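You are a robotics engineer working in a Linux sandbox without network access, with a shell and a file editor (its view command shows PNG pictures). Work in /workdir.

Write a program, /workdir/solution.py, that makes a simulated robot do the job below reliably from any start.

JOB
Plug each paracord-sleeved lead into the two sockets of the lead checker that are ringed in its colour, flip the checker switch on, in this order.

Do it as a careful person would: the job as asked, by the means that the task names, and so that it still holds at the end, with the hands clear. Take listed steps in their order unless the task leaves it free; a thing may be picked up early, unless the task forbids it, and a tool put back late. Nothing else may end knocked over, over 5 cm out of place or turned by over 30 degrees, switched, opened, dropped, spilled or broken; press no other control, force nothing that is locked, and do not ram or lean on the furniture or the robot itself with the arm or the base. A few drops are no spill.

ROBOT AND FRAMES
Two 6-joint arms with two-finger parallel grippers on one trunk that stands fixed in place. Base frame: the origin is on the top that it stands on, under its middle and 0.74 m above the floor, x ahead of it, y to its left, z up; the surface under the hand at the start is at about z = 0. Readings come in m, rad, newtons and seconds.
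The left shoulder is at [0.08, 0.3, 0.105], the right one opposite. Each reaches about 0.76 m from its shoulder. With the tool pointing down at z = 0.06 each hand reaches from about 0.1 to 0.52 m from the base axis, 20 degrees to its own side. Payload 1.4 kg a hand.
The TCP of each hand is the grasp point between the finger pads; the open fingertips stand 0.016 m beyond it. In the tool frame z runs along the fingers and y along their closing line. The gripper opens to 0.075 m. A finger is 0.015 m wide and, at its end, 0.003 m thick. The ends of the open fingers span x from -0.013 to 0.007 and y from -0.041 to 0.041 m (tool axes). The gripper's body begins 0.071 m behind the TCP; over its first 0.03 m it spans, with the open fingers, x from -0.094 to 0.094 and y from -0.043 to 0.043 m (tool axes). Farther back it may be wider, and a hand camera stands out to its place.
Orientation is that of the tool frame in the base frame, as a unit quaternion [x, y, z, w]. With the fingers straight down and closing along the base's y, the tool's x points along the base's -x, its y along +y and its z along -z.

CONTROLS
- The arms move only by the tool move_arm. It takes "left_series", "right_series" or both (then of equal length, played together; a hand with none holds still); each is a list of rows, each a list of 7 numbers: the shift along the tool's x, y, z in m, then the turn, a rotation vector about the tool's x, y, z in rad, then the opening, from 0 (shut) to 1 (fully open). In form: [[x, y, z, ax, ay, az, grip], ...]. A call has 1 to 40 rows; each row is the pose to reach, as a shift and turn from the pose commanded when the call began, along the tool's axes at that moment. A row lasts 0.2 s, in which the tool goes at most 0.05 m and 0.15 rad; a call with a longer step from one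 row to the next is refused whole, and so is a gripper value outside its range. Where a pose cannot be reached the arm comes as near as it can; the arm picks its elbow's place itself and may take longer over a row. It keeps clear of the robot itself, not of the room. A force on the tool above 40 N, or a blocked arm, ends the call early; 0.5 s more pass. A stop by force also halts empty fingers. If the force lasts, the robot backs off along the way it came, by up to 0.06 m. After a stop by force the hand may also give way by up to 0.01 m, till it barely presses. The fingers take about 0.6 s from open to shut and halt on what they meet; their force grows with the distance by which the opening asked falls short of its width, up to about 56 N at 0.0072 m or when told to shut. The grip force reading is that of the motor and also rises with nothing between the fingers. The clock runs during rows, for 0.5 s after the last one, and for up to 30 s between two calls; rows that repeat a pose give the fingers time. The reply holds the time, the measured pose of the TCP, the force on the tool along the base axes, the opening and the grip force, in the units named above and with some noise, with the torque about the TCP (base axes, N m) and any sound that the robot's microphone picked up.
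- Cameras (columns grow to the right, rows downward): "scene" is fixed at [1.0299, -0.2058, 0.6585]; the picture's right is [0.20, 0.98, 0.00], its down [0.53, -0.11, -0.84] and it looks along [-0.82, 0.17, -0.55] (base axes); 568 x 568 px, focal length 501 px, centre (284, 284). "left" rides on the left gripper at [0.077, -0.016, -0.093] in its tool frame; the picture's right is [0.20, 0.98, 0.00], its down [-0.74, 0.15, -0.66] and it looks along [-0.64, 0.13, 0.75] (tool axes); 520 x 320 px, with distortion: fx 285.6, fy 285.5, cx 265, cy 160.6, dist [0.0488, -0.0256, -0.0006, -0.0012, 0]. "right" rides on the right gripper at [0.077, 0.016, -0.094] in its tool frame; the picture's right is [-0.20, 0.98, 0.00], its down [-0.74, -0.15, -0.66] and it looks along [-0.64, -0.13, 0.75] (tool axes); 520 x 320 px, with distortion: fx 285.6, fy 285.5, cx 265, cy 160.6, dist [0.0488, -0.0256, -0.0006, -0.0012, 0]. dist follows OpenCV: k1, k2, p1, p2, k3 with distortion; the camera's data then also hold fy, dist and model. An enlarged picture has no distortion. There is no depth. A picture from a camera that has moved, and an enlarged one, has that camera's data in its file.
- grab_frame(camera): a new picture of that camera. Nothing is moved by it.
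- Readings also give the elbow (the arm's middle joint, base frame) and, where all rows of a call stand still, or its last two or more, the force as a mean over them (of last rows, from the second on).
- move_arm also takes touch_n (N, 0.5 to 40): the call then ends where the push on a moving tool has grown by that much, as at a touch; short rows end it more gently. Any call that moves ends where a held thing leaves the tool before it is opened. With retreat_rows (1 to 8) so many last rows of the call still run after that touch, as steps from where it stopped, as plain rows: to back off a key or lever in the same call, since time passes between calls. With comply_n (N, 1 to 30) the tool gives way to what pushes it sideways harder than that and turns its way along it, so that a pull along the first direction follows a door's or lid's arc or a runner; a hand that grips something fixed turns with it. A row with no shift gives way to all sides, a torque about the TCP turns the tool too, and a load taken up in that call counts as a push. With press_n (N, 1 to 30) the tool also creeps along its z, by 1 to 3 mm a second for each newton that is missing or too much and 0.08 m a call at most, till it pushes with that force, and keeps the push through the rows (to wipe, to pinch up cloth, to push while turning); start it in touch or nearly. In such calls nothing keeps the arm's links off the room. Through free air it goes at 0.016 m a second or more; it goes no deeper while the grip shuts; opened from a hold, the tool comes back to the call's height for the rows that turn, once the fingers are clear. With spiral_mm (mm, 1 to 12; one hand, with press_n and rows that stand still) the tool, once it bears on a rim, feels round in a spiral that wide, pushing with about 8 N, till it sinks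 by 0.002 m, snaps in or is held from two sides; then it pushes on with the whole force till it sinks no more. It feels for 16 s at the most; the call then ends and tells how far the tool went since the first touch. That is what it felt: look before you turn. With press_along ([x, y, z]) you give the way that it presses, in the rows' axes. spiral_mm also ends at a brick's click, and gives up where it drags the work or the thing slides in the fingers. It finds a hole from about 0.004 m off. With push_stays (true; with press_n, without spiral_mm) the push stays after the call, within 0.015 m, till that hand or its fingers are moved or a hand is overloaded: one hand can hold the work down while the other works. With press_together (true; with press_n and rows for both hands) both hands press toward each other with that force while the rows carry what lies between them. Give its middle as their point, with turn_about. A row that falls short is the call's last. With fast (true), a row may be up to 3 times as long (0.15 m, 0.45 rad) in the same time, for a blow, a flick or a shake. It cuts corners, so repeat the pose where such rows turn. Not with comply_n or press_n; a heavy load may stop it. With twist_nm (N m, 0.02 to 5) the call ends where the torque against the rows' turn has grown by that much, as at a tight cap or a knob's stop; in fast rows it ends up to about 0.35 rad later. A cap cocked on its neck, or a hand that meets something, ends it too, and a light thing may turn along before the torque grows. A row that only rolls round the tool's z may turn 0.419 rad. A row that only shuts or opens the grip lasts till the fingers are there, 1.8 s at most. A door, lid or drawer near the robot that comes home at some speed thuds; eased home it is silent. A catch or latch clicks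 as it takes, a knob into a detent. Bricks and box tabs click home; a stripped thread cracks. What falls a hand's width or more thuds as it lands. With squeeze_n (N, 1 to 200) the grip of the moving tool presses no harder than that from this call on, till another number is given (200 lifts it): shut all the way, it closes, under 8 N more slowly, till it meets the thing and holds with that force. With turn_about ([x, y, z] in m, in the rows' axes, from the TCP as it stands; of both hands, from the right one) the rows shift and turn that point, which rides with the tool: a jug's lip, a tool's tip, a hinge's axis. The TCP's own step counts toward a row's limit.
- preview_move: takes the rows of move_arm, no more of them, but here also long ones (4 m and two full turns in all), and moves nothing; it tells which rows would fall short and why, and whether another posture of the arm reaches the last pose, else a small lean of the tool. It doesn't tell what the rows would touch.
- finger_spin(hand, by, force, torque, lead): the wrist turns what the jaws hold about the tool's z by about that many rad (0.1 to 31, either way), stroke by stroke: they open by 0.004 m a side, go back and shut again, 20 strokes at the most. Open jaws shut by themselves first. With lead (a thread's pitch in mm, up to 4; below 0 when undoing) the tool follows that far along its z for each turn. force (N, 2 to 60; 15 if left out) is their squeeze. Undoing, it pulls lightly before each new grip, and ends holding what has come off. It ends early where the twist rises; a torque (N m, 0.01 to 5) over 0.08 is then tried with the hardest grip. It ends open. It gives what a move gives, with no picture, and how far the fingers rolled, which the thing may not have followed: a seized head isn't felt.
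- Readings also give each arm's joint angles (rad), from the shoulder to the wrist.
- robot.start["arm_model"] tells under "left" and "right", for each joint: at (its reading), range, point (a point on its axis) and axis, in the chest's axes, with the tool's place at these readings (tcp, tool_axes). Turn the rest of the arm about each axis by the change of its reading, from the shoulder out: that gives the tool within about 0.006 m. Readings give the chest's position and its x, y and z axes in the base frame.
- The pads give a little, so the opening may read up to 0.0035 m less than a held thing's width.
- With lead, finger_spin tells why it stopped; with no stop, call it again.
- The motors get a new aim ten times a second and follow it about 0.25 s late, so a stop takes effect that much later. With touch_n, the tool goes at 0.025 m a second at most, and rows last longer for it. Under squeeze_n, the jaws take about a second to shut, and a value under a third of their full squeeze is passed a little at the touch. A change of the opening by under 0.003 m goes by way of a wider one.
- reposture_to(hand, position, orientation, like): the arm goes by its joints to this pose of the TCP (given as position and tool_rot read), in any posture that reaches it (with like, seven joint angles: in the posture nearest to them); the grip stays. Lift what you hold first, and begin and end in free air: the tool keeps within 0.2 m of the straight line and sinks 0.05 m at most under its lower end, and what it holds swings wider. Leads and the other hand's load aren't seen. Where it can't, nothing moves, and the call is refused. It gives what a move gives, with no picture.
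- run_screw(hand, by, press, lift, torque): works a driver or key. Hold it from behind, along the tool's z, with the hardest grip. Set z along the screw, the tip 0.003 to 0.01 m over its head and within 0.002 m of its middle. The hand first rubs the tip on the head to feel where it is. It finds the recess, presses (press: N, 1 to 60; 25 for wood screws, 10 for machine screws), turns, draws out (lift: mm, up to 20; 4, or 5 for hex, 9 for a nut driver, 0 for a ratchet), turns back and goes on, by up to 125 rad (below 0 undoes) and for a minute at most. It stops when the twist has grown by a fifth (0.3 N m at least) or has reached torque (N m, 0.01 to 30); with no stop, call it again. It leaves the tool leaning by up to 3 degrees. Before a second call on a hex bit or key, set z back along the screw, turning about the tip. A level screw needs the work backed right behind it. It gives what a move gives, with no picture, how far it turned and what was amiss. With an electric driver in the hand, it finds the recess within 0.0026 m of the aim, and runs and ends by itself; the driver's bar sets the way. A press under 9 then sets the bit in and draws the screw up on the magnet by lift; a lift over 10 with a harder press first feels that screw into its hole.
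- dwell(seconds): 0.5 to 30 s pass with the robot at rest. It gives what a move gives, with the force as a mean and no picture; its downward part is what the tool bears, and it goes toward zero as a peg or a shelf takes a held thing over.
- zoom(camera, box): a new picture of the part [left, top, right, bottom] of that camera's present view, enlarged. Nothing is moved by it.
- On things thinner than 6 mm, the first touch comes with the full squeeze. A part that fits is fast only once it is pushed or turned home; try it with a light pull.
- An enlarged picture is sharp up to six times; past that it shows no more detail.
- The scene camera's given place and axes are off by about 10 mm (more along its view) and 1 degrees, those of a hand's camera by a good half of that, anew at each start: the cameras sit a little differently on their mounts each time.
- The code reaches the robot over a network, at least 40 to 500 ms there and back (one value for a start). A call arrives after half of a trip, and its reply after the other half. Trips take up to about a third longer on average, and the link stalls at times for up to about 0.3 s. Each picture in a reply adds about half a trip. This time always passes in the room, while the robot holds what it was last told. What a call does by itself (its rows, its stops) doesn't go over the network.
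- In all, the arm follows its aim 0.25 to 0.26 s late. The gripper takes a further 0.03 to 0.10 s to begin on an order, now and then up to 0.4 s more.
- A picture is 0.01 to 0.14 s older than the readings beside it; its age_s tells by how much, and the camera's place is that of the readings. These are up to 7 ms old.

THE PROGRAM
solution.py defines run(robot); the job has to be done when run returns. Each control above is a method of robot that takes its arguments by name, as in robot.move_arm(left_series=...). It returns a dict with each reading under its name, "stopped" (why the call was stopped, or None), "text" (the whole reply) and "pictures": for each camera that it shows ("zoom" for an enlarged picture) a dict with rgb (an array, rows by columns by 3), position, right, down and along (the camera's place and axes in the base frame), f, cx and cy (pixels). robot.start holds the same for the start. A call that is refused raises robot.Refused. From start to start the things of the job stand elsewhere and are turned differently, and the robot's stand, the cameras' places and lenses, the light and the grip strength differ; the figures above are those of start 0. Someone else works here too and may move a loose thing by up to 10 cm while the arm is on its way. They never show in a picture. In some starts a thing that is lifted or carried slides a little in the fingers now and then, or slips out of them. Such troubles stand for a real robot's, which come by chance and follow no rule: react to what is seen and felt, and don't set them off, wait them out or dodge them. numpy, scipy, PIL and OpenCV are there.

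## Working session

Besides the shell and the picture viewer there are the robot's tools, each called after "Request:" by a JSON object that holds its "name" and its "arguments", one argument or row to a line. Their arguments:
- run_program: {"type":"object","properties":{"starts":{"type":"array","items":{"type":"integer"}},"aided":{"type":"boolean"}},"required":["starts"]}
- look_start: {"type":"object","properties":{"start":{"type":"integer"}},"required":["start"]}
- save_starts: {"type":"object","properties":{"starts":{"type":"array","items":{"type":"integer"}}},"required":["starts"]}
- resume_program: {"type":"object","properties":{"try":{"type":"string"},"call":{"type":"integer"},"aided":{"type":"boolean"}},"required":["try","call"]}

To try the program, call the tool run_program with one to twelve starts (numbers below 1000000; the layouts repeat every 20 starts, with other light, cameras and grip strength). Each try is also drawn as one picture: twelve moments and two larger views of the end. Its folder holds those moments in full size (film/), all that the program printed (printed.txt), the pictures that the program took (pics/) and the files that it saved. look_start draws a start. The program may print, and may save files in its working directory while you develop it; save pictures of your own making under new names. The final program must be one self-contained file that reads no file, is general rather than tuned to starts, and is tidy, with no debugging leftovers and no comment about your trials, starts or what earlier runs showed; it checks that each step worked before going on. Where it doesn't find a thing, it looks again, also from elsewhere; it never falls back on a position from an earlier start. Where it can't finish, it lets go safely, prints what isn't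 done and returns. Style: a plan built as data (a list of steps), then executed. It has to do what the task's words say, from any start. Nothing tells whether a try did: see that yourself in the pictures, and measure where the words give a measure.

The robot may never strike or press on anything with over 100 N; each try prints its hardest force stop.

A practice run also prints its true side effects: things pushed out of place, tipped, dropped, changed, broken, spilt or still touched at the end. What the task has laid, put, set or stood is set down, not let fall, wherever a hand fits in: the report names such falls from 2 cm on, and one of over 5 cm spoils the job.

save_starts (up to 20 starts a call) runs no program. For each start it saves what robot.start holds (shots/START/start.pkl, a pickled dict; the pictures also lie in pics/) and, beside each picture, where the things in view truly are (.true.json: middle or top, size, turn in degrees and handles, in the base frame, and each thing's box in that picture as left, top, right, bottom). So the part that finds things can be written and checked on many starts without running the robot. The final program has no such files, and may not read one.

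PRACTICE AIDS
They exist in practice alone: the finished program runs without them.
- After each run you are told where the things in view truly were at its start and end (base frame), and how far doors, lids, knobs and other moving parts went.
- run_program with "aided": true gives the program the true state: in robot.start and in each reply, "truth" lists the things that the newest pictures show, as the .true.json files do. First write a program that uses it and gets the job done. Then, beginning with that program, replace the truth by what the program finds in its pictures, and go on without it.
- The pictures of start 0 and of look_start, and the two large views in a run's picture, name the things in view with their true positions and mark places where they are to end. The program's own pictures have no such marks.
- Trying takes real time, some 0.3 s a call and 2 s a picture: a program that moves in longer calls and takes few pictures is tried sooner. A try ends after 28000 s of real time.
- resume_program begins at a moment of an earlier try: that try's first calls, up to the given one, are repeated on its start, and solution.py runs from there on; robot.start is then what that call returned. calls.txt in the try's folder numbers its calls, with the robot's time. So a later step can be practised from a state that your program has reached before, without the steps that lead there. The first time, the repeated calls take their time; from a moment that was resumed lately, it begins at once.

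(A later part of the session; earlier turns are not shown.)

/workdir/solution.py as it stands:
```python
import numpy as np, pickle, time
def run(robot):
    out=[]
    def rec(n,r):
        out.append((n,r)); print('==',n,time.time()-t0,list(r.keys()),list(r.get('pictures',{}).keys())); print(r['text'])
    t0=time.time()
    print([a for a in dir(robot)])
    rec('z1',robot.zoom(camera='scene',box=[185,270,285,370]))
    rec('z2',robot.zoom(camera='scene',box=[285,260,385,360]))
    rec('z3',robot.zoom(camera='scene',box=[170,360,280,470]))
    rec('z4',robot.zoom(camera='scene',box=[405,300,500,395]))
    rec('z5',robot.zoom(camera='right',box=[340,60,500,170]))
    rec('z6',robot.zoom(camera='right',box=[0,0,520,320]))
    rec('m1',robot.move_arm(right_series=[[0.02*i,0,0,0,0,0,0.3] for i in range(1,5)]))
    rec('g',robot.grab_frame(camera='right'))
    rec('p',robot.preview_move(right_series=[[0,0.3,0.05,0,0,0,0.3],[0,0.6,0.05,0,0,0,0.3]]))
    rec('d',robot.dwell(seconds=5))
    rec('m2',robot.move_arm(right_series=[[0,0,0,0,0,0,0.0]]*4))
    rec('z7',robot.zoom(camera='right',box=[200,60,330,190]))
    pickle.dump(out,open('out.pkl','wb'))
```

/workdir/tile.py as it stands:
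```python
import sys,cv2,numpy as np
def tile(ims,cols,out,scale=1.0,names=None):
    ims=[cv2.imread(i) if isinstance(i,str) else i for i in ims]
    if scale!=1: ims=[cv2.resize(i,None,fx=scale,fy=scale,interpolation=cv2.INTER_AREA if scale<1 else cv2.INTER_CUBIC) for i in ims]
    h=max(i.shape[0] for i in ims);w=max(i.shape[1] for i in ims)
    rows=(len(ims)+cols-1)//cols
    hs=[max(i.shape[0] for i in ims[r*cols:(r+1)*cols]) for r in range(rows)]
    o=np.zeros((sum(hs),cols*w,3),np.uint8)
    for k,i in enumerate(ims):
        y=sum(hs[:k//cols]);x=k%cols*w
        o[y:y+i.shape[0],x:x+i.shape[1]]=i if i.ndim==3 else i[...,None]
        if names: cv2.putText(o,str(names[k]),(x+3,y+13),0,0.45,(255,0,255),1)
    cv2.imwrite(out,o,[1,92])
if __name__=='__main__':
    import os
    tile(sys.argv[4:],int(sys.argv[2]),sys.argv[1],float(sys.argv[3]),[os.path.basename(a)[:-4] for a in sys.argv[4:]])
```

```bash
cd /workdir; cat > src/a_base.py <<'E'
"""Plugs five leads into the lead checker and switches the checker on."""
import itertools
import math

import cv2
import numpy as np
from scipy import ndimage
from scipy.optimize import least_squares
from scipy.spatial.transform import Rotation

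SIDES = ("left", "right")
EX, EY, EZ = np.eye(3)
TOOL_DOWN = np.diag([-1.0, 1.0, -1.0])


# ---------------------------------------------------------------- geometry

def unit(v):
    v = np.asarray(v, float)
    return v / np.linalg.norm(v, axis=-1, keepdims=True)


def rot(vector):
    return cv2.Rodrigues(np.asarray(vector, float))[0]


def rotvec(matrix):
    return Rotation.from_matrix(matrix).as_rotvec()


def wrap(angle):
    return (angle + math.pi) % (2 * math.pi) - math.pi


def heading(angle):
    return np.array([math.cos(angle), math.sin(angle), 0.0])


class Pose:
    """A rigid placement: rotation matrix R and position p."""

    def __init__(self, R, p):
        self.R, self.p = np.asarray(R, float), np.asarray(p, float)

    def __matmul__(self, other):
        return Pose(self.R @ other.R, self.R @ other.p + self.p)

    def __call__(self, points):
        return np.asarray(points, float) @ self.R.T + self.p

    def inverse(self):
        return Pose(self.R.T, -self.R.T @ self.p)

    def shifted(self, by):
        return Pose(self.R, self.p + by)

    def nudged(self, six):
        """This pose shifted and turned a little along its own axes."""
        return self @ Pose(rot(six[3:]), six[:3])


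class Kinematics:
    """One arm. Angles: base yaw, three pitches, side tilt, roll."""

    def __init__(self, model, chest):
        used = [i for i, axis in enumerate(model["axis"]) if np.any(axis)]
        self.used = used
        self.zero = np.array([0, 0, 1, 1, 1, 0]) * math.pi / 2
        place, points, axes = Pose(np.eye(3), chest), [], []
        for i, zero in zip(used, self.zero):
            point, axis = np.array(model["point"][i]), unit(model["axis"][i])
            points.append(place(point))
            axes.append(place.R @ axis)
            turn = rot(axis * (zero - model["at"][i]))
            place = place @ Pose(turn, point - turn @ point)
        self.points, self.tcp = np.array(points), place(model["tcp"])
        self.axes = np.array([EZ, EY, EY, EY, EX, EZ])
        self.signs = np.sign(np.sum(self.axes * axes, axis=1))
        ends = (np.array(model["range"])[used] - self.zero[:, None]) * self.signs[:, None]
        self.low, self.high = ends.min(axis=1), ends.max(axis=1)
        self.base = self.points[0] * [1, 1, 0]
        self.wrist = np.array([*self.points[5, :2], self.points[4, 2]])

    def angles(self, reading):
        return (np.array(reading)[self.used] - self.zero) * self.signs

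    def links(self, q):
        place, out = Pose(np.eye(3), np.zeros(3)), []
        for point, axis, angle in zip(self.points, self.axes, q):
            turn = rot(axis * angle)
            place = place @ Pose(turn, point - turn @ point)
            out.append(place)
        return out

    def forward(self, q):
        return self.links(q)[-1] @ Pose(TOOL_DOWN, self.tcp)

    def solve(self, pose):
        """Joint angles for a tool pose, or None beyond the arm's length."""
        hand = pose.R @ TOOL_DOWN
        wrist = pose.p + hand @ (self.wrist - self.tcp) - self.base
        yaw = math.atan2(wrist[1], wrist[0])
        local = rot(-yaw * EZ) @ hand
        tilt = -math.asin(np.clip(local[1, 2], -1, 1))
        pitch = math.atan2(local[0, 2], local[2, 2])
        roll = math.atan2(local[1, 0], local[1, 1])
        shoulder, elbow, knuckle = self.points[1:4] - self.base
        drop = knuckle[2] - self.wrist[2]
        out = math.hypot(*wrist[:2]) + drop * math.sin(pitch) - shoulder[0]
        up = wrist[2] + drop * math.cos(pitch) - shoulder[2]
        upper, fore = np.linalg.norm(elbow - shoulder), np.linalg.norm(knuckle - elbow)
        cosine = (out ** 2 + up ** 2 - upper ** 2 - fore ** 2) / (2 * upper * fore)
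        if abs(cosine) > 1:
            return None
        bend = math.acos(cosine)
        first = math.atan2(out, up) - math.atan2(fore * math.sin(bend), upper + fore * cosine)
        second = bend - math.atan2(*(knuckle - elbow)[::2])
        return np.array([yaw, first, second, pitch - first - second, tilt, roll])

    def margin(self, pose):
        """How far, in rad, the nearest joint is from its end at this pose."""
        q = self.solve(pose)
        return -1.0 if q is None else min((q - self.low).min(), (self.high - q).min())

    def upright(self, position, yaw, lean=0.0):
        """Fingers down, turned by yaw, and leaning outward from the arm's base."""
        outward = unit((position - self.base) * [1, 1, 0])
        return Pose(rot(np.cross(outward, EZ) * lean) @ rot(yaw * EZ) @ TOOL_DOWN, position)
E
cat > t2.py <<'E'
import pickle,sys
sys.path.insert(0,'src')
from a_base import *
np.set_printoptions(precision=4,suppress=True,linewidth=150)
d=pickle.load(open('shots/0/start.pkl','rb'))
K={s:Kinematics(d['arm_model'][s],d['chest position']) for s in SIDES}
for s in SIDES:
    k=K[s];q=k.angles(d[s+'_joint angles']);print(q,k.forward(q).p,k.solve(k.forward(q)),k.low,k.high)
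    q=np.array([.5,.6,-.4,-.5,.3,1.]);print(k.solve(k.forward(q)))
k=K['right']
for x in (0.31,0.36,0.40):
  for y in (-.21,-.14,-.07,0,.05,.1,.15):
    o=[]
    for pit in (-20,-10,0,10,20,30,40):
        ok=[r for r in range(-60,61,5) if k.margin(Pose(rot(EX*np.radians(r))@rot(EY*np.radians(pit))@TOOL_DOWN,[x,y,0.045]))>0.03]
        o.append(f"{pit}:{(min(ok),max(ok)) if ok else None}")
    print(x,y,*o)
for z in (0.017,0.05,0.1,0.15,0.2):
    o=[]
    for lean in (0,10,20,30):
        ok=[r for r in np.arange(0.05,0.7,0.005) if k.margin(k.upright(k.base+[r,0,z],0,np.radians(lean)))>0.03]
        o.append(f"{lean}:{min(ok):.3f}-{max(ok):.3f}" if ok else None)
    print(z,*o)
E
python3 t2.py
```

```text
[-0.003   0.433  -0.3018 -0.1328 -0.0038  0.009 ] [0.3979 0.2979 0.1318] [-0.003   0.433  -0.3018 -0.1328 -0.0038  0.009 ] [-3.0194 -1.5359 -1.5359 -3.1067 -1.5359 -2.0595] [ 2.5831  2.0595  1.4835 -0.0349  1.5359  2.0595]
[ 0.5  0.6 -0.4 -0.5  0.3  1. ]
[ 0.003   0.433  -0.2998 -0.1358  0.0038 -0.009 ] [ 0.3983 -0.298   0.1313] [ 0.003   0.4329 -0.2996 -0.1358  0.0038 -0.009 ] [-2.5831 -1.5359 -1.5359 -3.1067 -1.5359 -2.0595] [ 3.0194  2.0595  1.4835 -0.0349  1.5359  2.0595]
[ 0.5     0.5999 -0.3998 -0.5001  0.3     1.    ]
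0.31 -0.21 -20:(-60, 60) -10:(-55, 60) 0:(-45, 60) 10:(-35, 60) 20:(-20, 60) 30:(0, 35) 40:None
0.31 -0.14 -20:(-50, 60) -10:(-40, 60) 0:(-35, 60) 10:(-25, 60) 20:(-10, 60) 30:(5, 55) 40:None
0.31 -0.07 -20:(-40, 60) -10:(-30, 60) 0:(-25, 60) 10:(-15, 60) 20:(-5, 60) 30:(15, 60) 40:None
0.31 0 -20:(-25, 60) -10:(-20, 60) 0:(-10, 60) 10:(-5, 60) 20:(5, 60) 30:(20, 60) 40:None
0.31 0.05 -20:(-20, 60) -10:(-10, 60) 0:(-5, 60) 10:(0, 60) 20:(10, 60) 30:(25, 60) 40:(55, 60)
0.31 0.1 -20:(-10, 60) -10:(-5, 60) 0:(5, 60) 10:(10, 60) 20:(20, 60) 30:(30, 60) 40:(55, 60)
0.31 0.15 -20:(0, 60) -10:(5, 60) 0:(10, 60) 10:(20, 60) 20:(30, 60) 30:(40, 60) 40:None
0.36 -0.21 -20:(-60, 60) -10:(-55, 60) 0:(-40, 60) 10:(-30, 60) 20:(-5, 50) 30:None 40:None
0.36 -0.14 -20:(-50, 60) -10:(-40, 60) 0:(-30, 60) 10:(-15, 60) 20:(0, 60) 30:None 40:None
0.36 -0.07 -20:(-35, 60) -10:(-25, 60) 0:(-15, 60) 10:(-5, 60) 20:(10, 60) 30:(40, 50) 40:None
0.36 0 -20:(-25, 60) -10:(-15, 60) 0:(-5, 60) 10:(5, 60) 20:(15, 60) 30:(40, 60) 40:None
0.36 0.05 -20:(-15, 60) -10:(-5, 60) 0:(0, 60) 10:(10, 60) 20:(25, 60) 30:(45, 60) 40:None
0.36 0.1 -20:(-5, 60) -10:(5, 60) 0:(10, 60) 10:(20, 60) 20:(30, 60) 30:(50, 60) 40:None
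0.36 0.15 -20:(5, 60) -10:(15, 60) 0:(20, 60) 10:(30, 60) 20:(40, 60) 30:(60, 60) 40:None
0.4 -0.21 -20:(-60, 60) -10:(-50, 60) 0:(-35, 60) 10:(-20, 60) 20:None 30:None 40:None
0.4 -0.14 -20:(-50, 60) -10:(-35, 60) 0:(-25, 60) 10:(-5, 60) 20:(20, 55) 30:None 40:None
0.4 -0.07 -20:(-35, 60) -10:(-25, 60) 0:(-10, 60) 10:(5, 60) 20:(25, 60) 30:None 40:None
0.4 0 -20:(-20, 60) -10:(-10, 60) 0:(0, 60) 10:(15, 60) 20:(30, 60) 30:None 40:None
0.4 0.05 -20:(-10, 60) -10:(0, 60) 0:(10, 60) 10:(20, 60) 20:(35, 60) 30:None 40:None
0.4 0.1 -20:(0, 60) -10:(10, 60) 0:(20, 60) 10:(30, 60) 20:(45, 60) 30:None 40:None
0.4 0.15 -20:(15, 60) -10:(20, 60) 0:(30, 60) 10:(40, 60) 20:(55, 60) 30:None 40:None
0.017 0:0.050-0.465 10:0.050-0.510 20:0.050-0.550 30:0.060-0.595
0.05 0:0.050-0.445 10:0.050-0.495 20:0.050-0.540 30:0.050-0.585
0.1 0:0.050-0.405 10:0.050-0.470 20:0.050-0.520 30:0.050-0.565
0.15 0:0.120-0.330 10:0.090-0.420 20:0.070-0.485 30:0.060-0.535
0.2 None 10:0.180-0.330 20:0.120-0.435 30:0.090-0.500
```

```bash
cd /workdir; cat > src/x_cal.py <<'E'

import pickle
class Rig:
    def __init__(s,robot):
        s.robot=robot; s.last=robot.start
        s.K={k:Kinematics(robot.start['arm_model'][k],robot.start['chest position']) for k in SIDES}
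        s.cmd={k:s.read(k) for k in SIDES}; s.grip={k:1.0 for k in SIDES}
        s.mount={}
        for k in SIDES:
            p=robot.start['pictures'][k]
            s.mount[k]=s.read(k).inverse()@Pose(np.array([p['right'],p['down'],p['along']]).T,p['position'])
        s.log=[]
    def read(s,k): return Pose(Rotation.from_quat(s.last[k+'_tool_rot']).as_matrix(),s.last[k+'_position'])
    def rows(s,k,poses,**kw):
        for i in range(0,len(poses),40):
            inv=s.cmd[k].inverse(); rows=[]
            for p in poses[i:i+40]:
                d=inv@p; rows.append([*map(float,d.p),*map(float,rotvec(d.R)),s.grip[k]])
            s.last=s.robot.move_arm(**{k+'_series':rows},**kw); s.cmd[k]=p
            e=s.read(k)
            print(k,'err',np.round((e.p-p.p)*1000,1),np.round(np.degrees(rotvec(e.R@p.R.T)),2),s.last[k+'_ft_force'],s.last['stopped'],[ (a,b) for a,b in s.last.items() if 'short' in a])
            s.log.append(('move',k,(p.R,p.p),{a:b for a,b in s.last.items() if a not in('pictures','text')}))
    def jmove(s,k,goal):
        K=s.K[k];q0=K.solve(s.cmd[k]);q1=K.solve(goal)
        n=int(np.abs(q1-q0).sum()/0.11)+2
        s.rows(k,[K.forward(q0+(q1-q0)*(i+1)/n) for i in range(n)]+[goal]*2)
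    def look(s,k,c,t,ray=(0,-0.25,1)):
        m=s.mount[k]; a=m.R@unit(ray); w=unit(np.array(t)-c)
        best=None
        for pit in np.radians(np.arange(-70,40,0.5)):
            R=rot(EY*pit)@TOOL_DOWN; v=R@a
            if best is None or abs(v[2]-w[2])<best[0]: best=(abs(v[2]-w[2]),R,v)
            if v[0]<0: break
        _,R,v=best
        R=rot(EZ*(math.atan2(w[1],w[0])-math.atan2(v[1],v[0])))@R
        return Pose(R,c-R@m.p)
    def shot(s,cam,box,tag):
        r=s.robot.zoom(camera=cam,box=[int(b) for b in box]); p=dict(r['pictures']['zoom'])
        p['rgb']=cv2.imencode('.png',p['rgb'])[1]
        s.log.append(('pic',cam,tag,p,r.get('truth'),{a:b for a,b in s.last.items() if a not in('pictures','text','truth')}))
def run(robot):
    g=Rig(robot); rng=np.random.default_rng(1)
    T=robot.start['truth']
    sw=np.array([t for t in T if t['name']=='checker switch'][0]['centre'])
    park={k:g.K[k].upright(g.K[k].base+[0.16,0,0.2],0,0.45) for k in SIDES}
    for k in SIDES: g.jmove(k,park[k])
    sc=robot.start['pictures']['scene']
    def pix(p):
        d=np.array(p)-sc['position']; z=d@sc['along']; return np.array([sc['cx']+sc['f']*(d@sc['right'])/z,sc['cy']+sc['f']*(d@sc['down'])/z]),sc['f']/z
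    g.shot('scene',[0,0,568,568],'all')
    for p,h in [(sw+[0,-.12,-.03],.115),(sw+[0,.07,-.03],.115)]+[([x,y,0],.17) for x in (0.25,0.45) for y in(-.38,-.13,.12,.37)]:
        u,sca=pix(p);h=max(h*sca,47);u=np.clip(u,h,568-h); g.shot('scene',[*(u-h),*(u+h)],'sc')
    for k in SIDES:
        sg=1 if k=='left' else -1
        for gr in (1,0.5,0.2,0.0):
            g.grip[k]=gr; g.rows(k,[g.cmd[k]]*3); g.shot(k,[135,70,395,230],'fing')
        g.grip[k]=1.0
        n=0;goals=[]
        while n<18:
            c=np.array([rng.uniform(.28,.55),sg*rng.uniform(0.08,.42),rng.uniform(.17,.33)])
            t=sw+[0.02,-0.025+rng.uniform(-.05,.05),-0.04]
            P=g.look(k,c,t,(rng.uniform(-.3,.3),rng.uniform(-.35,-.15),1))
            if P.p[2]<0.125 or sg*P.p[1]<-0.02 or g.K[k].margin(P)<0.08 or c[0]<t[0]+0.07: continue
            n+=1; g.jmove(k,P); g.shot(k,[0,0,520,320],'box')
        for t in T:
            if 'plug' in t['name'] and sg*t['centre'][1]>-0.02:
                for _ in range(100):
                    yaw=rng.uniform(-1.3,1.3)
                    P=g.K[k].upright(np.array(t['centre'])+[0,0,rng.uniform(.1,.12)]-heading(yaw)*.04,yaw,rng.uniform(0,.4))
                    if g.K[k].margin(P)>0.06:
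                        g.jmove(k,P); g.shot(k,[0,0,520,320],'plug'); break
        g.jmove(k,park[k])
    pickle.dump(g.log,open('log.pkl','wb'))
E
cat src/a_base.py src/x_cal.py > solution.py
```

```text
(no output)
```

Request:
{"name": "run_program", "arguments": {
  "starts": [0,2,5,3],
  "aided": true
}}

```text
start 0: the program ran to its end; ended at 266 s after 125 calls; force stops 0; side effects: none; picture: runs/003_start0/film.png
truly, at the start (base frame, m): yellow lead middle [0.479, 0.184, 0.003]; yellow plug middle [0.356, 0.229, 0.008], turned 60.0 degrees; yellow plug middle [0.378, 0.267, 0.008], turned 60.0 degrees; teal lead middle [0.39, 0.31, 0.003]; teal plug middle [0.279, 0.257, 0.006], turned 106.0 degrees; teal plug middle [0.267, 0.299, 0.006], turned 106.0 degrees; red lead middle [0.339, -0.386, 0.003]; red plug middle [0.233, -0.463, 0.008], turned 117.0 degrees; red plug middle [0.213, -0.424, 0.008], turned 117.0 degrees; purple lead middle [0.496, -0.055, 0.003]; purple plug middle [0.52, -0.184, 0.008], turned -180.0 degrees; purple plug middle [0.476, -0.184, 0.008], turned -180.0 degrees; green lead middle [0.447, -0.231, 0.003]; green plug middle [0.323, -0.229, 0.006], turned 79.0 degrees; green plug middle [0.332, -0.186, 0.006], turned 79.0 degrees; checker switch middle [0.225, -0.013, 0.079], slid to 0.0 (shut 0.0, open 0.018)
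truly, at the end (base frame, m): yellow lead middle [0.479, 0.184, 0.003]; yellow plug middle [0.356, 0.229, 0.008], turned 60.0 degrees; yellow plug middle [0.378, 0.267, 0.008], turned 60.0 degrees; teal lead middle [0.39, 0.31, 0.003]; teal plug middle [0.279, 0.257, 0.006], turned 106.0 degrees; teal plug middle [0.267, 0.299, 0.006], turned 106.0 degrees; red lead middle [0.339, -0.386, 0.003]; red plug middle [0.233, -0.463, 0.008], turned 117.0 degrees; red plug middle [0.213, -0.424, 0.008], turned 117.0 degrees; purple lead middle [0.496, -0.055, 0.003]; purple plug middle [0.52, -0.184, 0.008], turned -180.0 degrees; purple plug middle [0.476, -0.184, 0.008], turned -180.0 degrees; green lead middle [0.447, -0.231, 0.003]; green plug middle [0.323, -0.229, 0.006], turned 79.0 degrees; green plug middle [0.332, -0.186, 0.006], turned 79.0 degrees; checker switch middle [0.225, -0.013, 0.079], slid to 0.0 (shut 0.0, open 0.018)
truly, parts that move: checker switch slides from 0 (shut) to 18 (open) mm: 0 at the start, 0 to 0 on the way, 0 at the end
] [ 0.3  -0.02 -0.51] [0.3, -0.3, 0.9] None []
left err [ 1.6 -0.8  0.2] [-0.24 -0.18  0.04] [0.0, -0.2, 0.7] None []
left err [ 1.7 -0.1 -0. ] [ 0.12 -0.19  0.24] [0.0, 0.1, -0.6] None []
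left err [ 1.5  0.  -0.9] [ 0.05 -0.09 -0.22] [0.3, 0.7, -1.9] None []
right err [-0.8  0.  -0.9] [-0.05  0.13  0.22] [0.2, 0.3, 0.3] None []
right err [-0.8  0.  -0.9] [-0.05  0.13  0.22] [-0.4, -0.5, -0.2] None []
right err [-0.8  0.1 -0.9] [-0.05  0.13  0.22] [-0.1, -0.2, 0.4] None []
right err [-0.8  0.1 -1. ] [-0.05  0.13  0.22] [0.2, 0.2, -0.5] None []
right err [ 0.3 -0.6  0.3] [-0.33 -0.22 -0.46] [-1.0, -1.1, 0.2] None []
right err [ 0.2 -1.1 -0.5] [-0.06  0.02 -0.25] [-1.6, -1.2, -1.2] None []
right err [0.3 1.3 1.1] [-0.13  0.38 -0.48] [0.7, 0.3, 0.7] None []
right err [-0.5 -0.5  0. ] [ 0.17  0.31 -0.4 ] [-0.4, -1.2, -0.9] None []
right err [-1.   0.6 -0.3] [0.13 0.24 0.46] [-0.1, 0.4, -0.3] None []
right err [-0.7 -0.8  0.8] [-0.26 -0.21  0.35] [-0.6, -0.9, -0.9] None []
right err [-1.   1.1  2.2] [ 0.34  0.24 -0.07] [-1.5, -0.4, -1.4] None []
right err [-0.9  1.6 -0.6] [ 0.12  0.45 -0.22] [0.3, -0.1, -1.7] None []
right err [-0.1 -1.6  0.1] [-0.19 -0.32  0.47] [-1.8, -1.3, -1.9] None []
right err [-1.5  0.5 -0.4] [-0.04  0.33 -0.31] [1.4, 0.3, 1.6] None []
right err [-0.7 -0.7 -1. ] [-0.37 -0.13  0.4 ] [1.7, 1.0, -0.2] None []
right err [-1.2  0.1 -0.6] [ 0.39  0.06 -0.2 ] [0.2, -0.6, -0.7] None []
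right err [ 0.1 -0.7 -0.2] [-0.2  -0.02 -0.17] [0.6, 0.7, -0.3] None []
right err [-0.6  0.1  0.5] [0.15 0.14 0.11] [-0.5, -0.1, -0.5] None []
right err [ 0.8 -0.8 -0.1] [ 0.   -0.17 -0.19] [1.5, -0.4, -0.3] None []
right err [-2.  -0.6  0.3] [0.13 0.42 0.43] [-1.1, -0.8, -1.2] None []
right err [ 0.1 -1.5  0.1] [-0.49  0.25 -0.13] [0.8, 0.5, -0.1] None []
right err [-0.6 -0.8  1.2] [0.19 0.26 0.01] [-1.7, 0.0, -0.6] None []
right err [ 0.2 -0.2  0.1] [-0.29 -0.19 -0.23] [1.5, 1.2, 1.2] None []
right err [-0.4  0.9 -0.7] [0.15 0.23 0.2 ] [1.3, -0.7, 0.8] None []
right err [ 2.2 -0.8  0.8] [-0.04 -0.34 -0.13] [0.5, -0.2, -0.3] None []
right err [-0.   0.5 -1.6] [-0.12  0.28  0.42] [-1.3, 0.7, -0.3] None []
right err [ 1.7 -1.6 -0.7] [-0.23 -0.23  0.41] [-1.5, -1.1, -1.4] None []
right err [-0.1 -0.3 -0.4] [ 0.14 -0.01 -0.15] [-0.9, -0.1, -0.2] None []
right err [ 0.3  0.1 -0.7] [-0.03  0.76  0.35] [0.8, 1.3, 0.3] None []
right err [-0.2 -1.  -0.2] [-0.29 -0.09  0.57] [0.5, -0.8, -0.6] None []
right err [ 1.2 -0.8 -1. ] [ 0.27  0.02 -0.17] [-0.5, 0.7, -1.0] None []

start 2: the program ran to its end; ended at 235 s after 129 calls; force stops 0; side effects: none; picture: runs/003_start2/film.png
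truly, at the start (base frame, m): yellow lead middle [0.371, 0.379, 0.006]; yellow plug middle [0.252, 0.322, 0.008], turned 108.0 degrees; yellow plug middle [0.242, 0.364, 0.008], turned 105.0 degrees; teal lead middle [0.452, 0.383, 0.003]; teal plug middle [0.334, 0.412, 0.006], turned 66.0 degrees; teal plug middle [0.35, 0.453, 0.006], turned 66.0 degrees; red lead middle [0.413, -0.247, 0.003]; red plug middle [0.315, -0.335, 0.008], turned 122.0 degrees; red plug middle [0.292, -0.298, 0.008], turned 122.0 degrees; purple lead middle [0.403, 0.137, 0.003]; purple plug middle [0.459, 0.019, 0.008], turned -164.0 degrees; purple plug middle [0.417, 0.007, 0.008], turned -164.0 degrees; green lead middle [0.525, -0.053, 0.003]; green plug middle [0.435, -0.137, 0.006], turned 123.0 degrees; green plug middle [0.411, -0.1, 0.006], turned 123.0 degrees; checker switch middle [0.275, 0.087, 0.079], slid to 0.0 (shut 0.0, open 0.018)
truly, at the end (base frame, m): yellow lead middle [0.371, 0.379, 0.006]; yellow plug middle [0.252, 0.322, 0.008], turned 108.0 degrees; yellow plug middle [0.242, 0.364, 0.008], turned 105.0 degrees; teal lead middle [0.452, 0.383, 0.003]; teal plug middle [0.334, 0.412, 0.006], turned 66.0 degrees; teal plug middle [0.35, 0.453, 0.006], turned 66.0 degrees; red lead middle [0.413, -0.247, 0.003]; red plug middle [0.315, -0.335, 0.008], turned 122.0 degrees; red plug middle [0.292, -0.298, 0.008], turned 122.0 degrees; purple lead middle [0.403, 0.137, 0.003]; purple plug middle [0.459, 0.019, 0.008], turned -164.0 degrees; purple plug middle [0.417, 0.007, 0.008], turned -164.0 degrees; green lead middle [0.525, -0.053, 0.003]; green plug middle [0.435, -0.137, 0.006], turned 123.0 degrees; green plug middle [0.411, -0.1, 0.006], turned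 123.0 degrees; checker switch middle [0.275, 0.087, 0.079], slid to 0.0 (shut 0.0, open 0.018)
truly, parts that move: checker switch slides from 0 (shut) to 18 (open) mm: 0 at the start, 0 to 0 on the way, 0 at the end
[]
left err [-0.1 -0.6 -0. ] [ 0.26 -0.29  0.09] [-1.2, -0.4, 0.3] None []
left err [-1.1 -0.7  0.6] [ 0.08  0.17 -0.33] [0.8, 0.8, -0.2] None []
left err [ 0.4 -0.7  1.8] [ 0.01 -0.21 -0.22] [-2.3, 1.1, -0.1] None []
left err [-1.3  0.3 -0.6] [0.21 0.42 0.19] [1.0, -1.0, 1.0] None []
left err [1.2 0.  0.6] [-0.05 -0.46  0.22] [0.2, -0.1, 0.0] None []
right err [-0.1 -0.7  0.6] [ 0.14 -0.09 -0.09] [-0.8, -0.1, -1.0] None []
right err [-0.1 -0.7  0.6] [ 0.14  0.02 -0.09] [0.5, 0.1, 0.0] None []
right err [-0.1 -0.7  0.6] [ 0.14  0.02 -0.09] [-0.4, 0.2, 0.3] None []
right err [-0.1 -0.7  0.6] [ 0.14  0.02 -0.09] [-1.2, 0.4, 0.1] None []
right err [-0.5 -1.  -0.1] [-0.33 -0.24 -0.2 ] [0.9, -0.7, 0.8] None []
right err [-1.5 -1.6  0. ] [-0.46 -0.2  -0.22] [-0.5, 0.3, -0.7] None []
right err [-1.1 -0.4  0.4] [0.09 0.11 0.39] [-0.1, -0.5, 0.5] None []
right err [ 0.4 -0.2 -0.2] [-0.32  0.19 -0.11] [1.7, 1.8, 0.1] None []
right err [-0.6 -1.1 -0.8] [-0.02  0.17 -0.15] [0.3, 0.4, 0.6] None []
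right err [-0.9 -2.3 -1.6] [-0.44 -0.03  0.13] [1.4, 0.2, 0.6] None []
right err [-0.6  0.3 -1. ] [0.41 0.05 0.35] [1.7, 0.3, 1.2] None []
right err [-0.2 -0.2  1.5] [0.36 0.1  0.03] [-1.5, -0.1, -0.8] None []
right err [ 0.6 -1.1 -1.7] [-0.31  0.09 -0.03] [0.5, 0.6, 0.3] None []
right err [-1.4 -0.2 -0.1] [0.44 0.11 0.29] [-2.3, -0.1, 0.3] None []
right err [ 1.1 -0.4 -1.2] [-0.09 -0.09 -0.34] [1.6, 0.7, 0.6] None []
right err [-1.   0.2 -1.2] [-0.08  0.44  0.52] [-0.5, 0.7, -0.4] None []
right err [-1.  -0.1  1.4] [0.21 0.06 0.16] [-0.1, -0.2, -0.2] None []
right err [ 1.2 -0.7 -1.1] [-0.5  -0.16 -0.35] [1.8, 0.3, 0.4] None []
right err [-0.7 -0.6  0.7] [ 0.24 -0.03  0.42] [-1.6, -1.0, 0.3] None []
right err [-0.5  1.3 -0.7] [0.18 0.19 0.44] [-0.8, -1.2, -0.3] None []
right err [-0.8 -1.3 -1.5] [-0.78  0.52 -0.18] [1.1, 0.3, 0.0] None []
right err [0.2 0.7 1. ] [ 0.33 -0.35  0.35] [-0.6, -0.6, -0.6] None []
right err [-1.7 -1.1  1.3] [-0.02  0.15  0.55] [-0.2, -0.3, 0.3] None []
right err [ 1.8  1.  -0.3] [ 0.41 -0.26 -0.23] [1.4, -0.5, -0.1] None []
right err [ 1.3 -0.4  0. ] [-0.06 -0.05  0.4 ] [1.0, 0.7, 0.4] None []
right err [-0.5 -0.1  1.5] [-0.16  0.07  0.34] [-0.8, -1.1, -0.9] None []
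right err [ 0.5 -0.3 -0.1] [-0.07 -0.09  0.22] [1.5, 1.7, 0.1] None []
right err [-0.5 -1.1 -0.7] [-0.18  0.05  0.17] [0.1, 0.1, -0.7] None []
right err [-1.  1. -0.] [ 0.26  0.08 -0.49] [-1.5, -1.2, -1.0] None []
right err [ 0.2 -0.5 -0.4] [-0.05 -0.09  0.22] [0.0, -0.3, 0.8] None []

start 5: the program ran to its end; ended at 229 s after 127 calls; force stops 0; side effects: none; picture: runs/003_start5/film.png
truly, at the start (base frame, m): yellow lead middle [0.315, 0.374, 0.007]; yellow plug middle [0.197, 0.321, 0.008], turned 105.0 degrees; yellow plug middle [0.186, 0.363, 0.008], turned 105.0 degrees; teal lead middle [0.434, 0.312, 0.003]; teal plug middle [0.32, 0.358, 0.006], turned 58.0 degrees; teal plug middle [0.343, 0.395, 0.006], turned 58.0 degrees; red lead middle [0.35, -0.335, 0.003]; red plug middle [0.242, -0.41, 0.008], turned 115.0 degrees; red plug middle [0.223, -0.37, 0.008], turned 115.0 degrees; purple lead middle [0.296, -0.034, 0.003]; purple plug middle [0.37, -0.135, 0.008], turned -143.0 degrees; purple plug middle [0.335, -0.161, 0.008], turned -143.0 degrees; green lead middle [0.366, -0.255, 0.003]; green plug middle [0.249, -0.296, 0.006], turned 99.0 degrees; green plug middle [0.242, -0.253, 0.006], turned 99.0 degrees; checker switch middle [0.225, 0.037, 0.079], slid to 0.0 (shut 0.0, open 0.018)
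truly, at the end (base frame, m): yellow lead middle [0.315, 0.374, 0.007]; yellow plug middle [0.197, 0.321, 0.008], turned 105.0 degrees; yellow plug middle [0.186, 0.363, 0.008], turned 105.0 degrees; teal lead middle [0.434, 0.312, 0.003]; teal plug middle [0.32, 0.358, 0.006], turned 58.0 degrees; teal plug middle [0.343, 0.395, 0.006], turned 58.0 degrees; red lead middle [0.35, -0.335, 0.003]; red plug middle [0.242, -0.41, 0.008], turned 115.0 degrees; red plug middle [0.223, -0.37, 0.008], turned 115.0 degrees; purple lead middle [0.296, -0.034, 0.003]; purple plug middle [0.37, -0.135, 0.008], turned -143.0 degrees; purple plug middle [0.335, -0.161, 0.008], turned -143.0 degrees; green lead middle [0.366, -0.255, 0.003]; green plug middle [0.249, -0.296, 0.006], turned 99.0 degrees; green plug middle [0.242, -0.253, 0.006], turned 99.0 degrees; checker switch middle [0.225, 0.037, 0.079], slid to 0.0 (shut 0.0, open 0.018)
truly, parts that move: checker switch slides from 0 (shut) to 18 (open) mm: 0 at the start, 0 to 0 on the way, 0 at the end
10.1] [-21.86  -4.58  43.29] [0.0, -0.7, -0.8] None []
left err [-40.6  41.6  -7.4] [-22.13  -4.9   43.63] [-1.3, -1.1, -0.5] None []
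left err [20.4 41.2 26.4] [-22.66  -4.61  43.41] [-0.5, 0.7, 1.0] None []
right err [ 0.5 -0.3  1.1] [0.04 0.24 0.36] [-0.7, -1.0, -0.1] None []
right err [0.5 0.  1.1] [-0.03  0.24  0.11] [-0.1, -0.1, 0.4] None []
right err [0.5 0.  1. ] [-0.03  0.24  0.11] [1.1, 0.2, -0.6] None []
right err [-0.3  0.4  0.8] [-0.08  0.02  0.34] [0.3, -0.8, 1.4] None []
right err [ 0.7 -0.7 -0.4] [-0.39 -0.15 -0.24] [-0.3, -0.6, 0.0] None []
right err [ 0.7 -0.7 -0.4] [-0.32 -0.3  -0.26] [-1.3, -1.0, -0.7] None []
right err [-0.1  0.   0.5] [-0.12 -0.27  0.42] [0.7, 0.8, 0.2] None []
right err [ 0.2  0.1 -0.4] [ 0.27  0.19 -0.07] [0.4, 0.6, -0.2] None []
right err [ 0.4 -0.6  0.1] [-0.27 -0.32 -0.02] [-1.3, -0.4, -1.0] None []
right err [-0.1  1.   1.6] [0.06 0.24 0.15] [0.7, 0.7, 1.2] None []
right err [ 0.4  0.4 -0.1] [ 0.3  -0.12  0.13] [-1.5, -0.7, -1.2] None []
right err [-0.8  0.2 -1. ] [-0.08  0.47 -0.41] [-0.1, -0.1, -1.1] None []
right err [ 1.  -0.6 -1.2] [-0.53 -0.04 -0.13] [-0.4, 0.0, 0.0] None []
right err [-0.7  0.4  0.6] [-0.13  0.03  0.3 ] [1.4, 1.1, 0.1] None []
right err [0.5 0.9 0. ] [0.2  0.22 0.15] [-0.4, -1.5, -0.8] None []
right err [-0.2 -0.3 -0.7] [-0.34  0.09 -0.38] [1.3, 1.2, 1.1] None []
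right err [0.2 0.3 0.7] [ 0.23  0.07 -0.28] [-0.1, 0.4, 0.0] None []
right err [ 0.2 -0.4 -1.2] [-0.15  0.22 -0.49] [0.5, 0.8, 1.2] None []
right err [1.5 0.7 0.6] [-0.21 -0.32  0.34] [-1.5, -1.9, -1.0] None []
right err [-0.2 -0.5 -1. ] [-0.04  0.31 -0.34] [0.2, -0.4, 0.0] None []
right err [ 0.6 -1.2 -1.3] [-0.21  0.03 -0.38] [0.4, 0.0, 0.0] None []
right err [ 1.3 -0.1 -0.8] [ 0.15 -0.41  0.24] [0.7, -0.4, 1.3] None []
right err [-1.   0.8  0.2] [0.13 0.02 0.07] [0.7, 0.2, 0.6] None []
right err [ 0.2  0.5 -0.6] [ 0.29 -0.04  0.42] [0.7, -0.2, 0.1] None []
right err [ 0.3 -0.8 -0.6] [ 0.07 -0.04  0.35] [-0.2, 0.6, -0.9] None []
right err [ 1.  -0.   0.3] [ 0.18 -0.15 -0.28] [0.0, 0.2, -1.3] None []
right err [-0.8 -0.7  0.2] [ 0.07 -0.21  0.28] [-2.4, -0.9, -1.0] None []
right err [-0.8 -0.6  0.3] [ 0.07 -0.21  0.28] [-1.3, -1.0, 0.0] None []
right err [-0.6  0.1  0.4] [-0.12  0.29 -0.4 ] [0.2, -0.1, -0.1] None []
right err [ 1.6 -0.6  0.1] [-0.18 -0.07  0.28] [-0.2, -0.7, -1.0] None []
right err [ 0.8 -0.3  0.8] [-0.13  0.15  0.27] [0.4, -0.9, -0.5] None []
right err [0.3 0.1 0.1] [ 0.14  0.13 -0.09] [0.0, -0.4, -1.6] None []

start 3: the program ran to its end; ended at 246 s after 126 calls; force stops 0; side effects: none; picture: runs/003_start3/film.png
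truly, at the start (base frame, m): yellow lead middle [0.487, 0.047, 0.007]; yellow plug middle [0.363, 0.087, 0.007], turned 64.0 degrees; yellow plug middle [0.383, 0.127, 0.008], turned 61.0 degrees; teal lead middle [0.403, 0.242, 0.003]; teal plug middle [0.287, 0.202, 0.006], turned 99.0 degrees; teal plug middle [0.28, 0.246, 0.006], turned 99.0 degrees; red lead middle [0.439, -0.429, 0.005]; red plug middle [0.305, -0.44, 0.008], turned 85.0 degrees; red plug middle [0.317, -0.41, 0.008], turned 97.0 degrees; purple lead middle [0.504, 0.032, 0.005]; purple plug middle [0.502, -0.099, 0.007], turned 171.0 degrees; purple plug middle [0.46, -0.09, 0.007], turned 166.0 degrees; green lead middle [0.391, -0.362, 0.005]; green plug middle [0.279, -0.32, 0.006], turned 57.0 degrees; green plug middle [0.294, -0.283, 0.006], turned 60.0 degrees; checker switch middle [0.225, -0.013, 0.079], slid to 0.0 (shut 0.0, open 0.018)
truly, at the end (base frame, m): yellow lead middle [0.487, 0.047, 0.007]; yellow plug middle [0.363, 0.087, 0.007], turned 64.0 degrees; yellow plug middle [0.383, 0.127, 0.008], turned 61.0 degrees; teal lead middle [0.403, 0.242, 0.003]; teal plug middle [0.287, 0.202, 0.006], turned 99.0 degrees; teal plug middle [0.28, 0.246, 0.006], turned 99.0 degrees; red lead middle [0.439, -0.429, 0.005]; red plug middle [0.305, -0.44, 0.008], turned 85.0 degrees; red plug middle [0.317, -0.41, 0.008], turned 97.0 degrees; purple lead middle [0.504, 0.032, 0.005]; purple plug middle [0.502, -0.099, 0.007], turned 171.0 degrees; purple plug middle [0.46, -0.09, 0.007], turned 166.0 degrees; green lead middle [0.391, -0.362, 0.005]; green plug middle [0.279, -0.32, 0.006], turned 57.0 degrees; green plug middle [0.294, -0.283, 0.006], turned 60.0 degrees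; checker switch middle [0.225, -0.013, 0.079], slid to 0.0 (shut 0.0, open 0.018)
truly, parts that move: checker switch slides from 0 (shut) to 18 (open) mm: 0 at the start, 0 to 0 on the way, 0 at the end
5 -0.4 -0.6] [ 0.42  0.27 -0.32] [1.2, -0.6, 0.2] None []
left err [ 0.7 -1.8  1.5] [-0.31  0.07  0.44] [0.2, -0.5, 0.7] None []
left err [ 0.5 -0.3  0.6] [ 0.28 -0.24 -0.11] [-0.3, 0.8, -0.4] None []
left err [ 1.2 -0.2  1.2] [ 0.26 -0.09 -0.64] [0.4, -0.1, -0.1] None []
right err [-0.1  0.5 -0.1] [-0.11  0.38 -0.03] [0.3, 0.5, 0.0] None []
right err [-0.5  0.1  0.9] [-0.09  0.13 -0.14] [0.4, 0.6, 0.0] None []
right err [-0.2  0.3  0.6] [-0.09  0.24 -0.14] [-0.4, 0.9, -0.3] None []
right err [-0.2  0.3  0.6] [-0.09  0.24 -0.14] [0.5, -0.5, 0.2] None []
right err [-0.  -0.9  1. ] [ 0.05 -0.3  -0.12] [-1.7, -2.5, -0.7] None []
right err [-0.2 -1.   1. ] [-0.1  -0.33 -0.38] [-0.3, -0.1, 0.5] None []
right err [-1.4  0.2 -1.6] [-0.    0.31 -0.24] [1.7, 0.8, 0.5] None []
right err [-1.3 -0.7  0.5] [-0.09  0.13 -0.27] [-0.3, 0.2, 0.0] None []
right err [-0.6 -0.5 -1.2] [0.06 0.6  0.32] [0.5, 1.5, 1.0] None []
right err [-0.8 -0.6 -0.3] [-0.52 -0.32  0.16] [-2.0, -0.6, -0.7] None []
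right err [ 0.5  1.1 -0.6] [0.45 0.15 0.07] [-2.2, -0.7, 0.0] None []
right err [-0.4  0.7 -1.3] [-0.08  0.14 -0.33] [0.5, 0.6, 0.3] None []
right err [-0.5 -0.9  1.2] [ 0.04 -0.31  0.36] [-2.0, -1.4, 0.5] None []
right err [-0.9  0.1 -0.9] [ 0.1   0.42 -0.3 ] [0.7, -0.3, -0.3] None []
right err [ 0.  -0.2 -0.8] [-0.32 -0.01  0.27] [0.2, -0.1, -0.7] None []
right err [-0.6  1.1  0.2] [ 0.09 -0.05  0.08] [-0.3, 0.5, 0.3] None []
right err [-0.3 -0.6  0.2] [-0.26  0.01 -0.09] [1.0, 0.2, 1.3] None []
right err [-1.3 -0.8  0.1] [0.17 0.23 0.26] [-0.9, -1.1, 0.2] None []
right err [ 0.6 -0.3  0.3] [-0.24 -0.2  -0.05] [-1.1, -0.8, -1.0] None []
right err [-0.9  0.9  0.1] [0.16 0.27 0.19] [-1.6, -1.0, -0.5] None []
right err [-0.7 -0.4 -0.3] [-0.6   0.37 -0.35] [2.2, -0.1, 0.1] None []
right err [-0.6  0.9  0.4] [-0.01  0.37  0.04] [0.7, 0.1, 0.4] None []
right err [ 0.8 -0.6  0.5] [-0.14 -0.15 -0.24] [-0.3, 0.4, 0.6] None []
right err [-1.3  0.7  0.8] [0.18 0.2  0.58] [1.2, -0.1, 1.1] None []
right err [ 1.4 -0.2  1.2] [ 0.09  0.08 -0.32] [-0.5, 0.1, -0.8] None []
right err [ 0.7 -0.1  0.4] [-0.18 -0.15  0.37] [-1.9, -0.2, -1.2] None []
right err [-0.1  0.1  1.8] [-0.17 -0.36  0.29] [-1.1, -0.6, -0.6] None []
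right err [ 0.1  0.8 -0.3] [ 0.06  0.05 -0.3 ] [2.5, 0.6, 0.0] None []
right err [-1.   1.5  0.1] [ 0.21  0.21 -0.01] [-0.1, 0.4, 0.4] None []
right err [-1.5 -1.2  0.2] [-0.42  0.22  0.2 ] [1.1, -0.7, 0.6] None []
right err [0.5 0.5 0.4] [ 0.14 -0.23 -0.09] [-1.3, 0.4, -1.2] None []
```

```bash
cd /workdir; grep -n -v "None \[\]" runs/003_*/printed.txt | cut -c1-400; head -12 runs/003_start5/printed.txt; python3 - <<'E'
import pickle,cv2,numpy as np
from tile import tile
L=pickle.load(open('runs/003_start5/log.pkl','rb'))
ks=set()
for e in L:
    if e[0]=='move':
        for k,v in e[3].items():
            if k not in ks and k!='truth': ks.add(k); print(k,v) if isinstance(v,str) else None
L=pickle.load(open('runs/003_start3/log.pkl','rb'))
P=[e for e in L if e[0]=='pic']
dec=lambda e:cv2.imdecode(e[3]['rgb'],1)[...,::-1].copy()
a=[e for e in P if e[1]=='left']; b=[e for e in P if e[1]=='right']
tile([dec(e) for e in a[:4]+b[:4]+a[4:8]+b[4:8]+a[-2:]+b[-2:]],4,'v/a.jpg',0.9)
E
```

```text
left err [ 0.1  0.9 -0.8] [-0.16  0.49  0.2 ] [0.8, 0.0, 0.3] None []
right err [ 0.6 -0.3  1.3] [0.04 0.24 0.36] [0.3, -0.9, 0.2] None []
left err [ 0.   0.9 -1. ] [-0.16  0.49  0.2 ] [0.4, -0.3, 0.6] None []
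left err [-0.3  0.8 -0.3] [-0.03  0.24  0.11] [1.0, 0.3, 1.0] None []
left err [-0.4  1.4 -0.4] [-0.19  0.13  0.31] [0.9, 0.0, 1.2] None []
left err [-0.3  0.6 -0.6] [ 0.05  0.13 -0.22] [0.2, 0.9, 0.5] None []
left err [ 0.2  1.2 -0.7] [ 0.05 -0.16  0.58] [-0.4, 0.7, -0.6] None []
left err [ 0.1  0.3 -1. ] [ 0.77 -0.31 -0.29] [2.0, 0.1, 0.6] None []
left err [-0.1 -0.3  0.1] [-0.44  0.03 -0.23] [-0.6, 1.1, -1.2] None []
left err [-1.3  2.2 -0.5] [0.56 0.2  0.34] [0.7, 0.1, 1.2] None []
left err [-2.5  0.7 -1.5] [-0.02  0.04 -0.25] [0.6, -1.5, -0.1] None []
left err [ 0.7  0.1 -0. ] [-0.15 -0.05 -0.41] [0.0, -0.6, -0.1] None []
left hand out of reach, approached as far as the arm can row 5 (row 5: the arm would meet the robot's body; short by 0.005 m and 0.087 rad)
```

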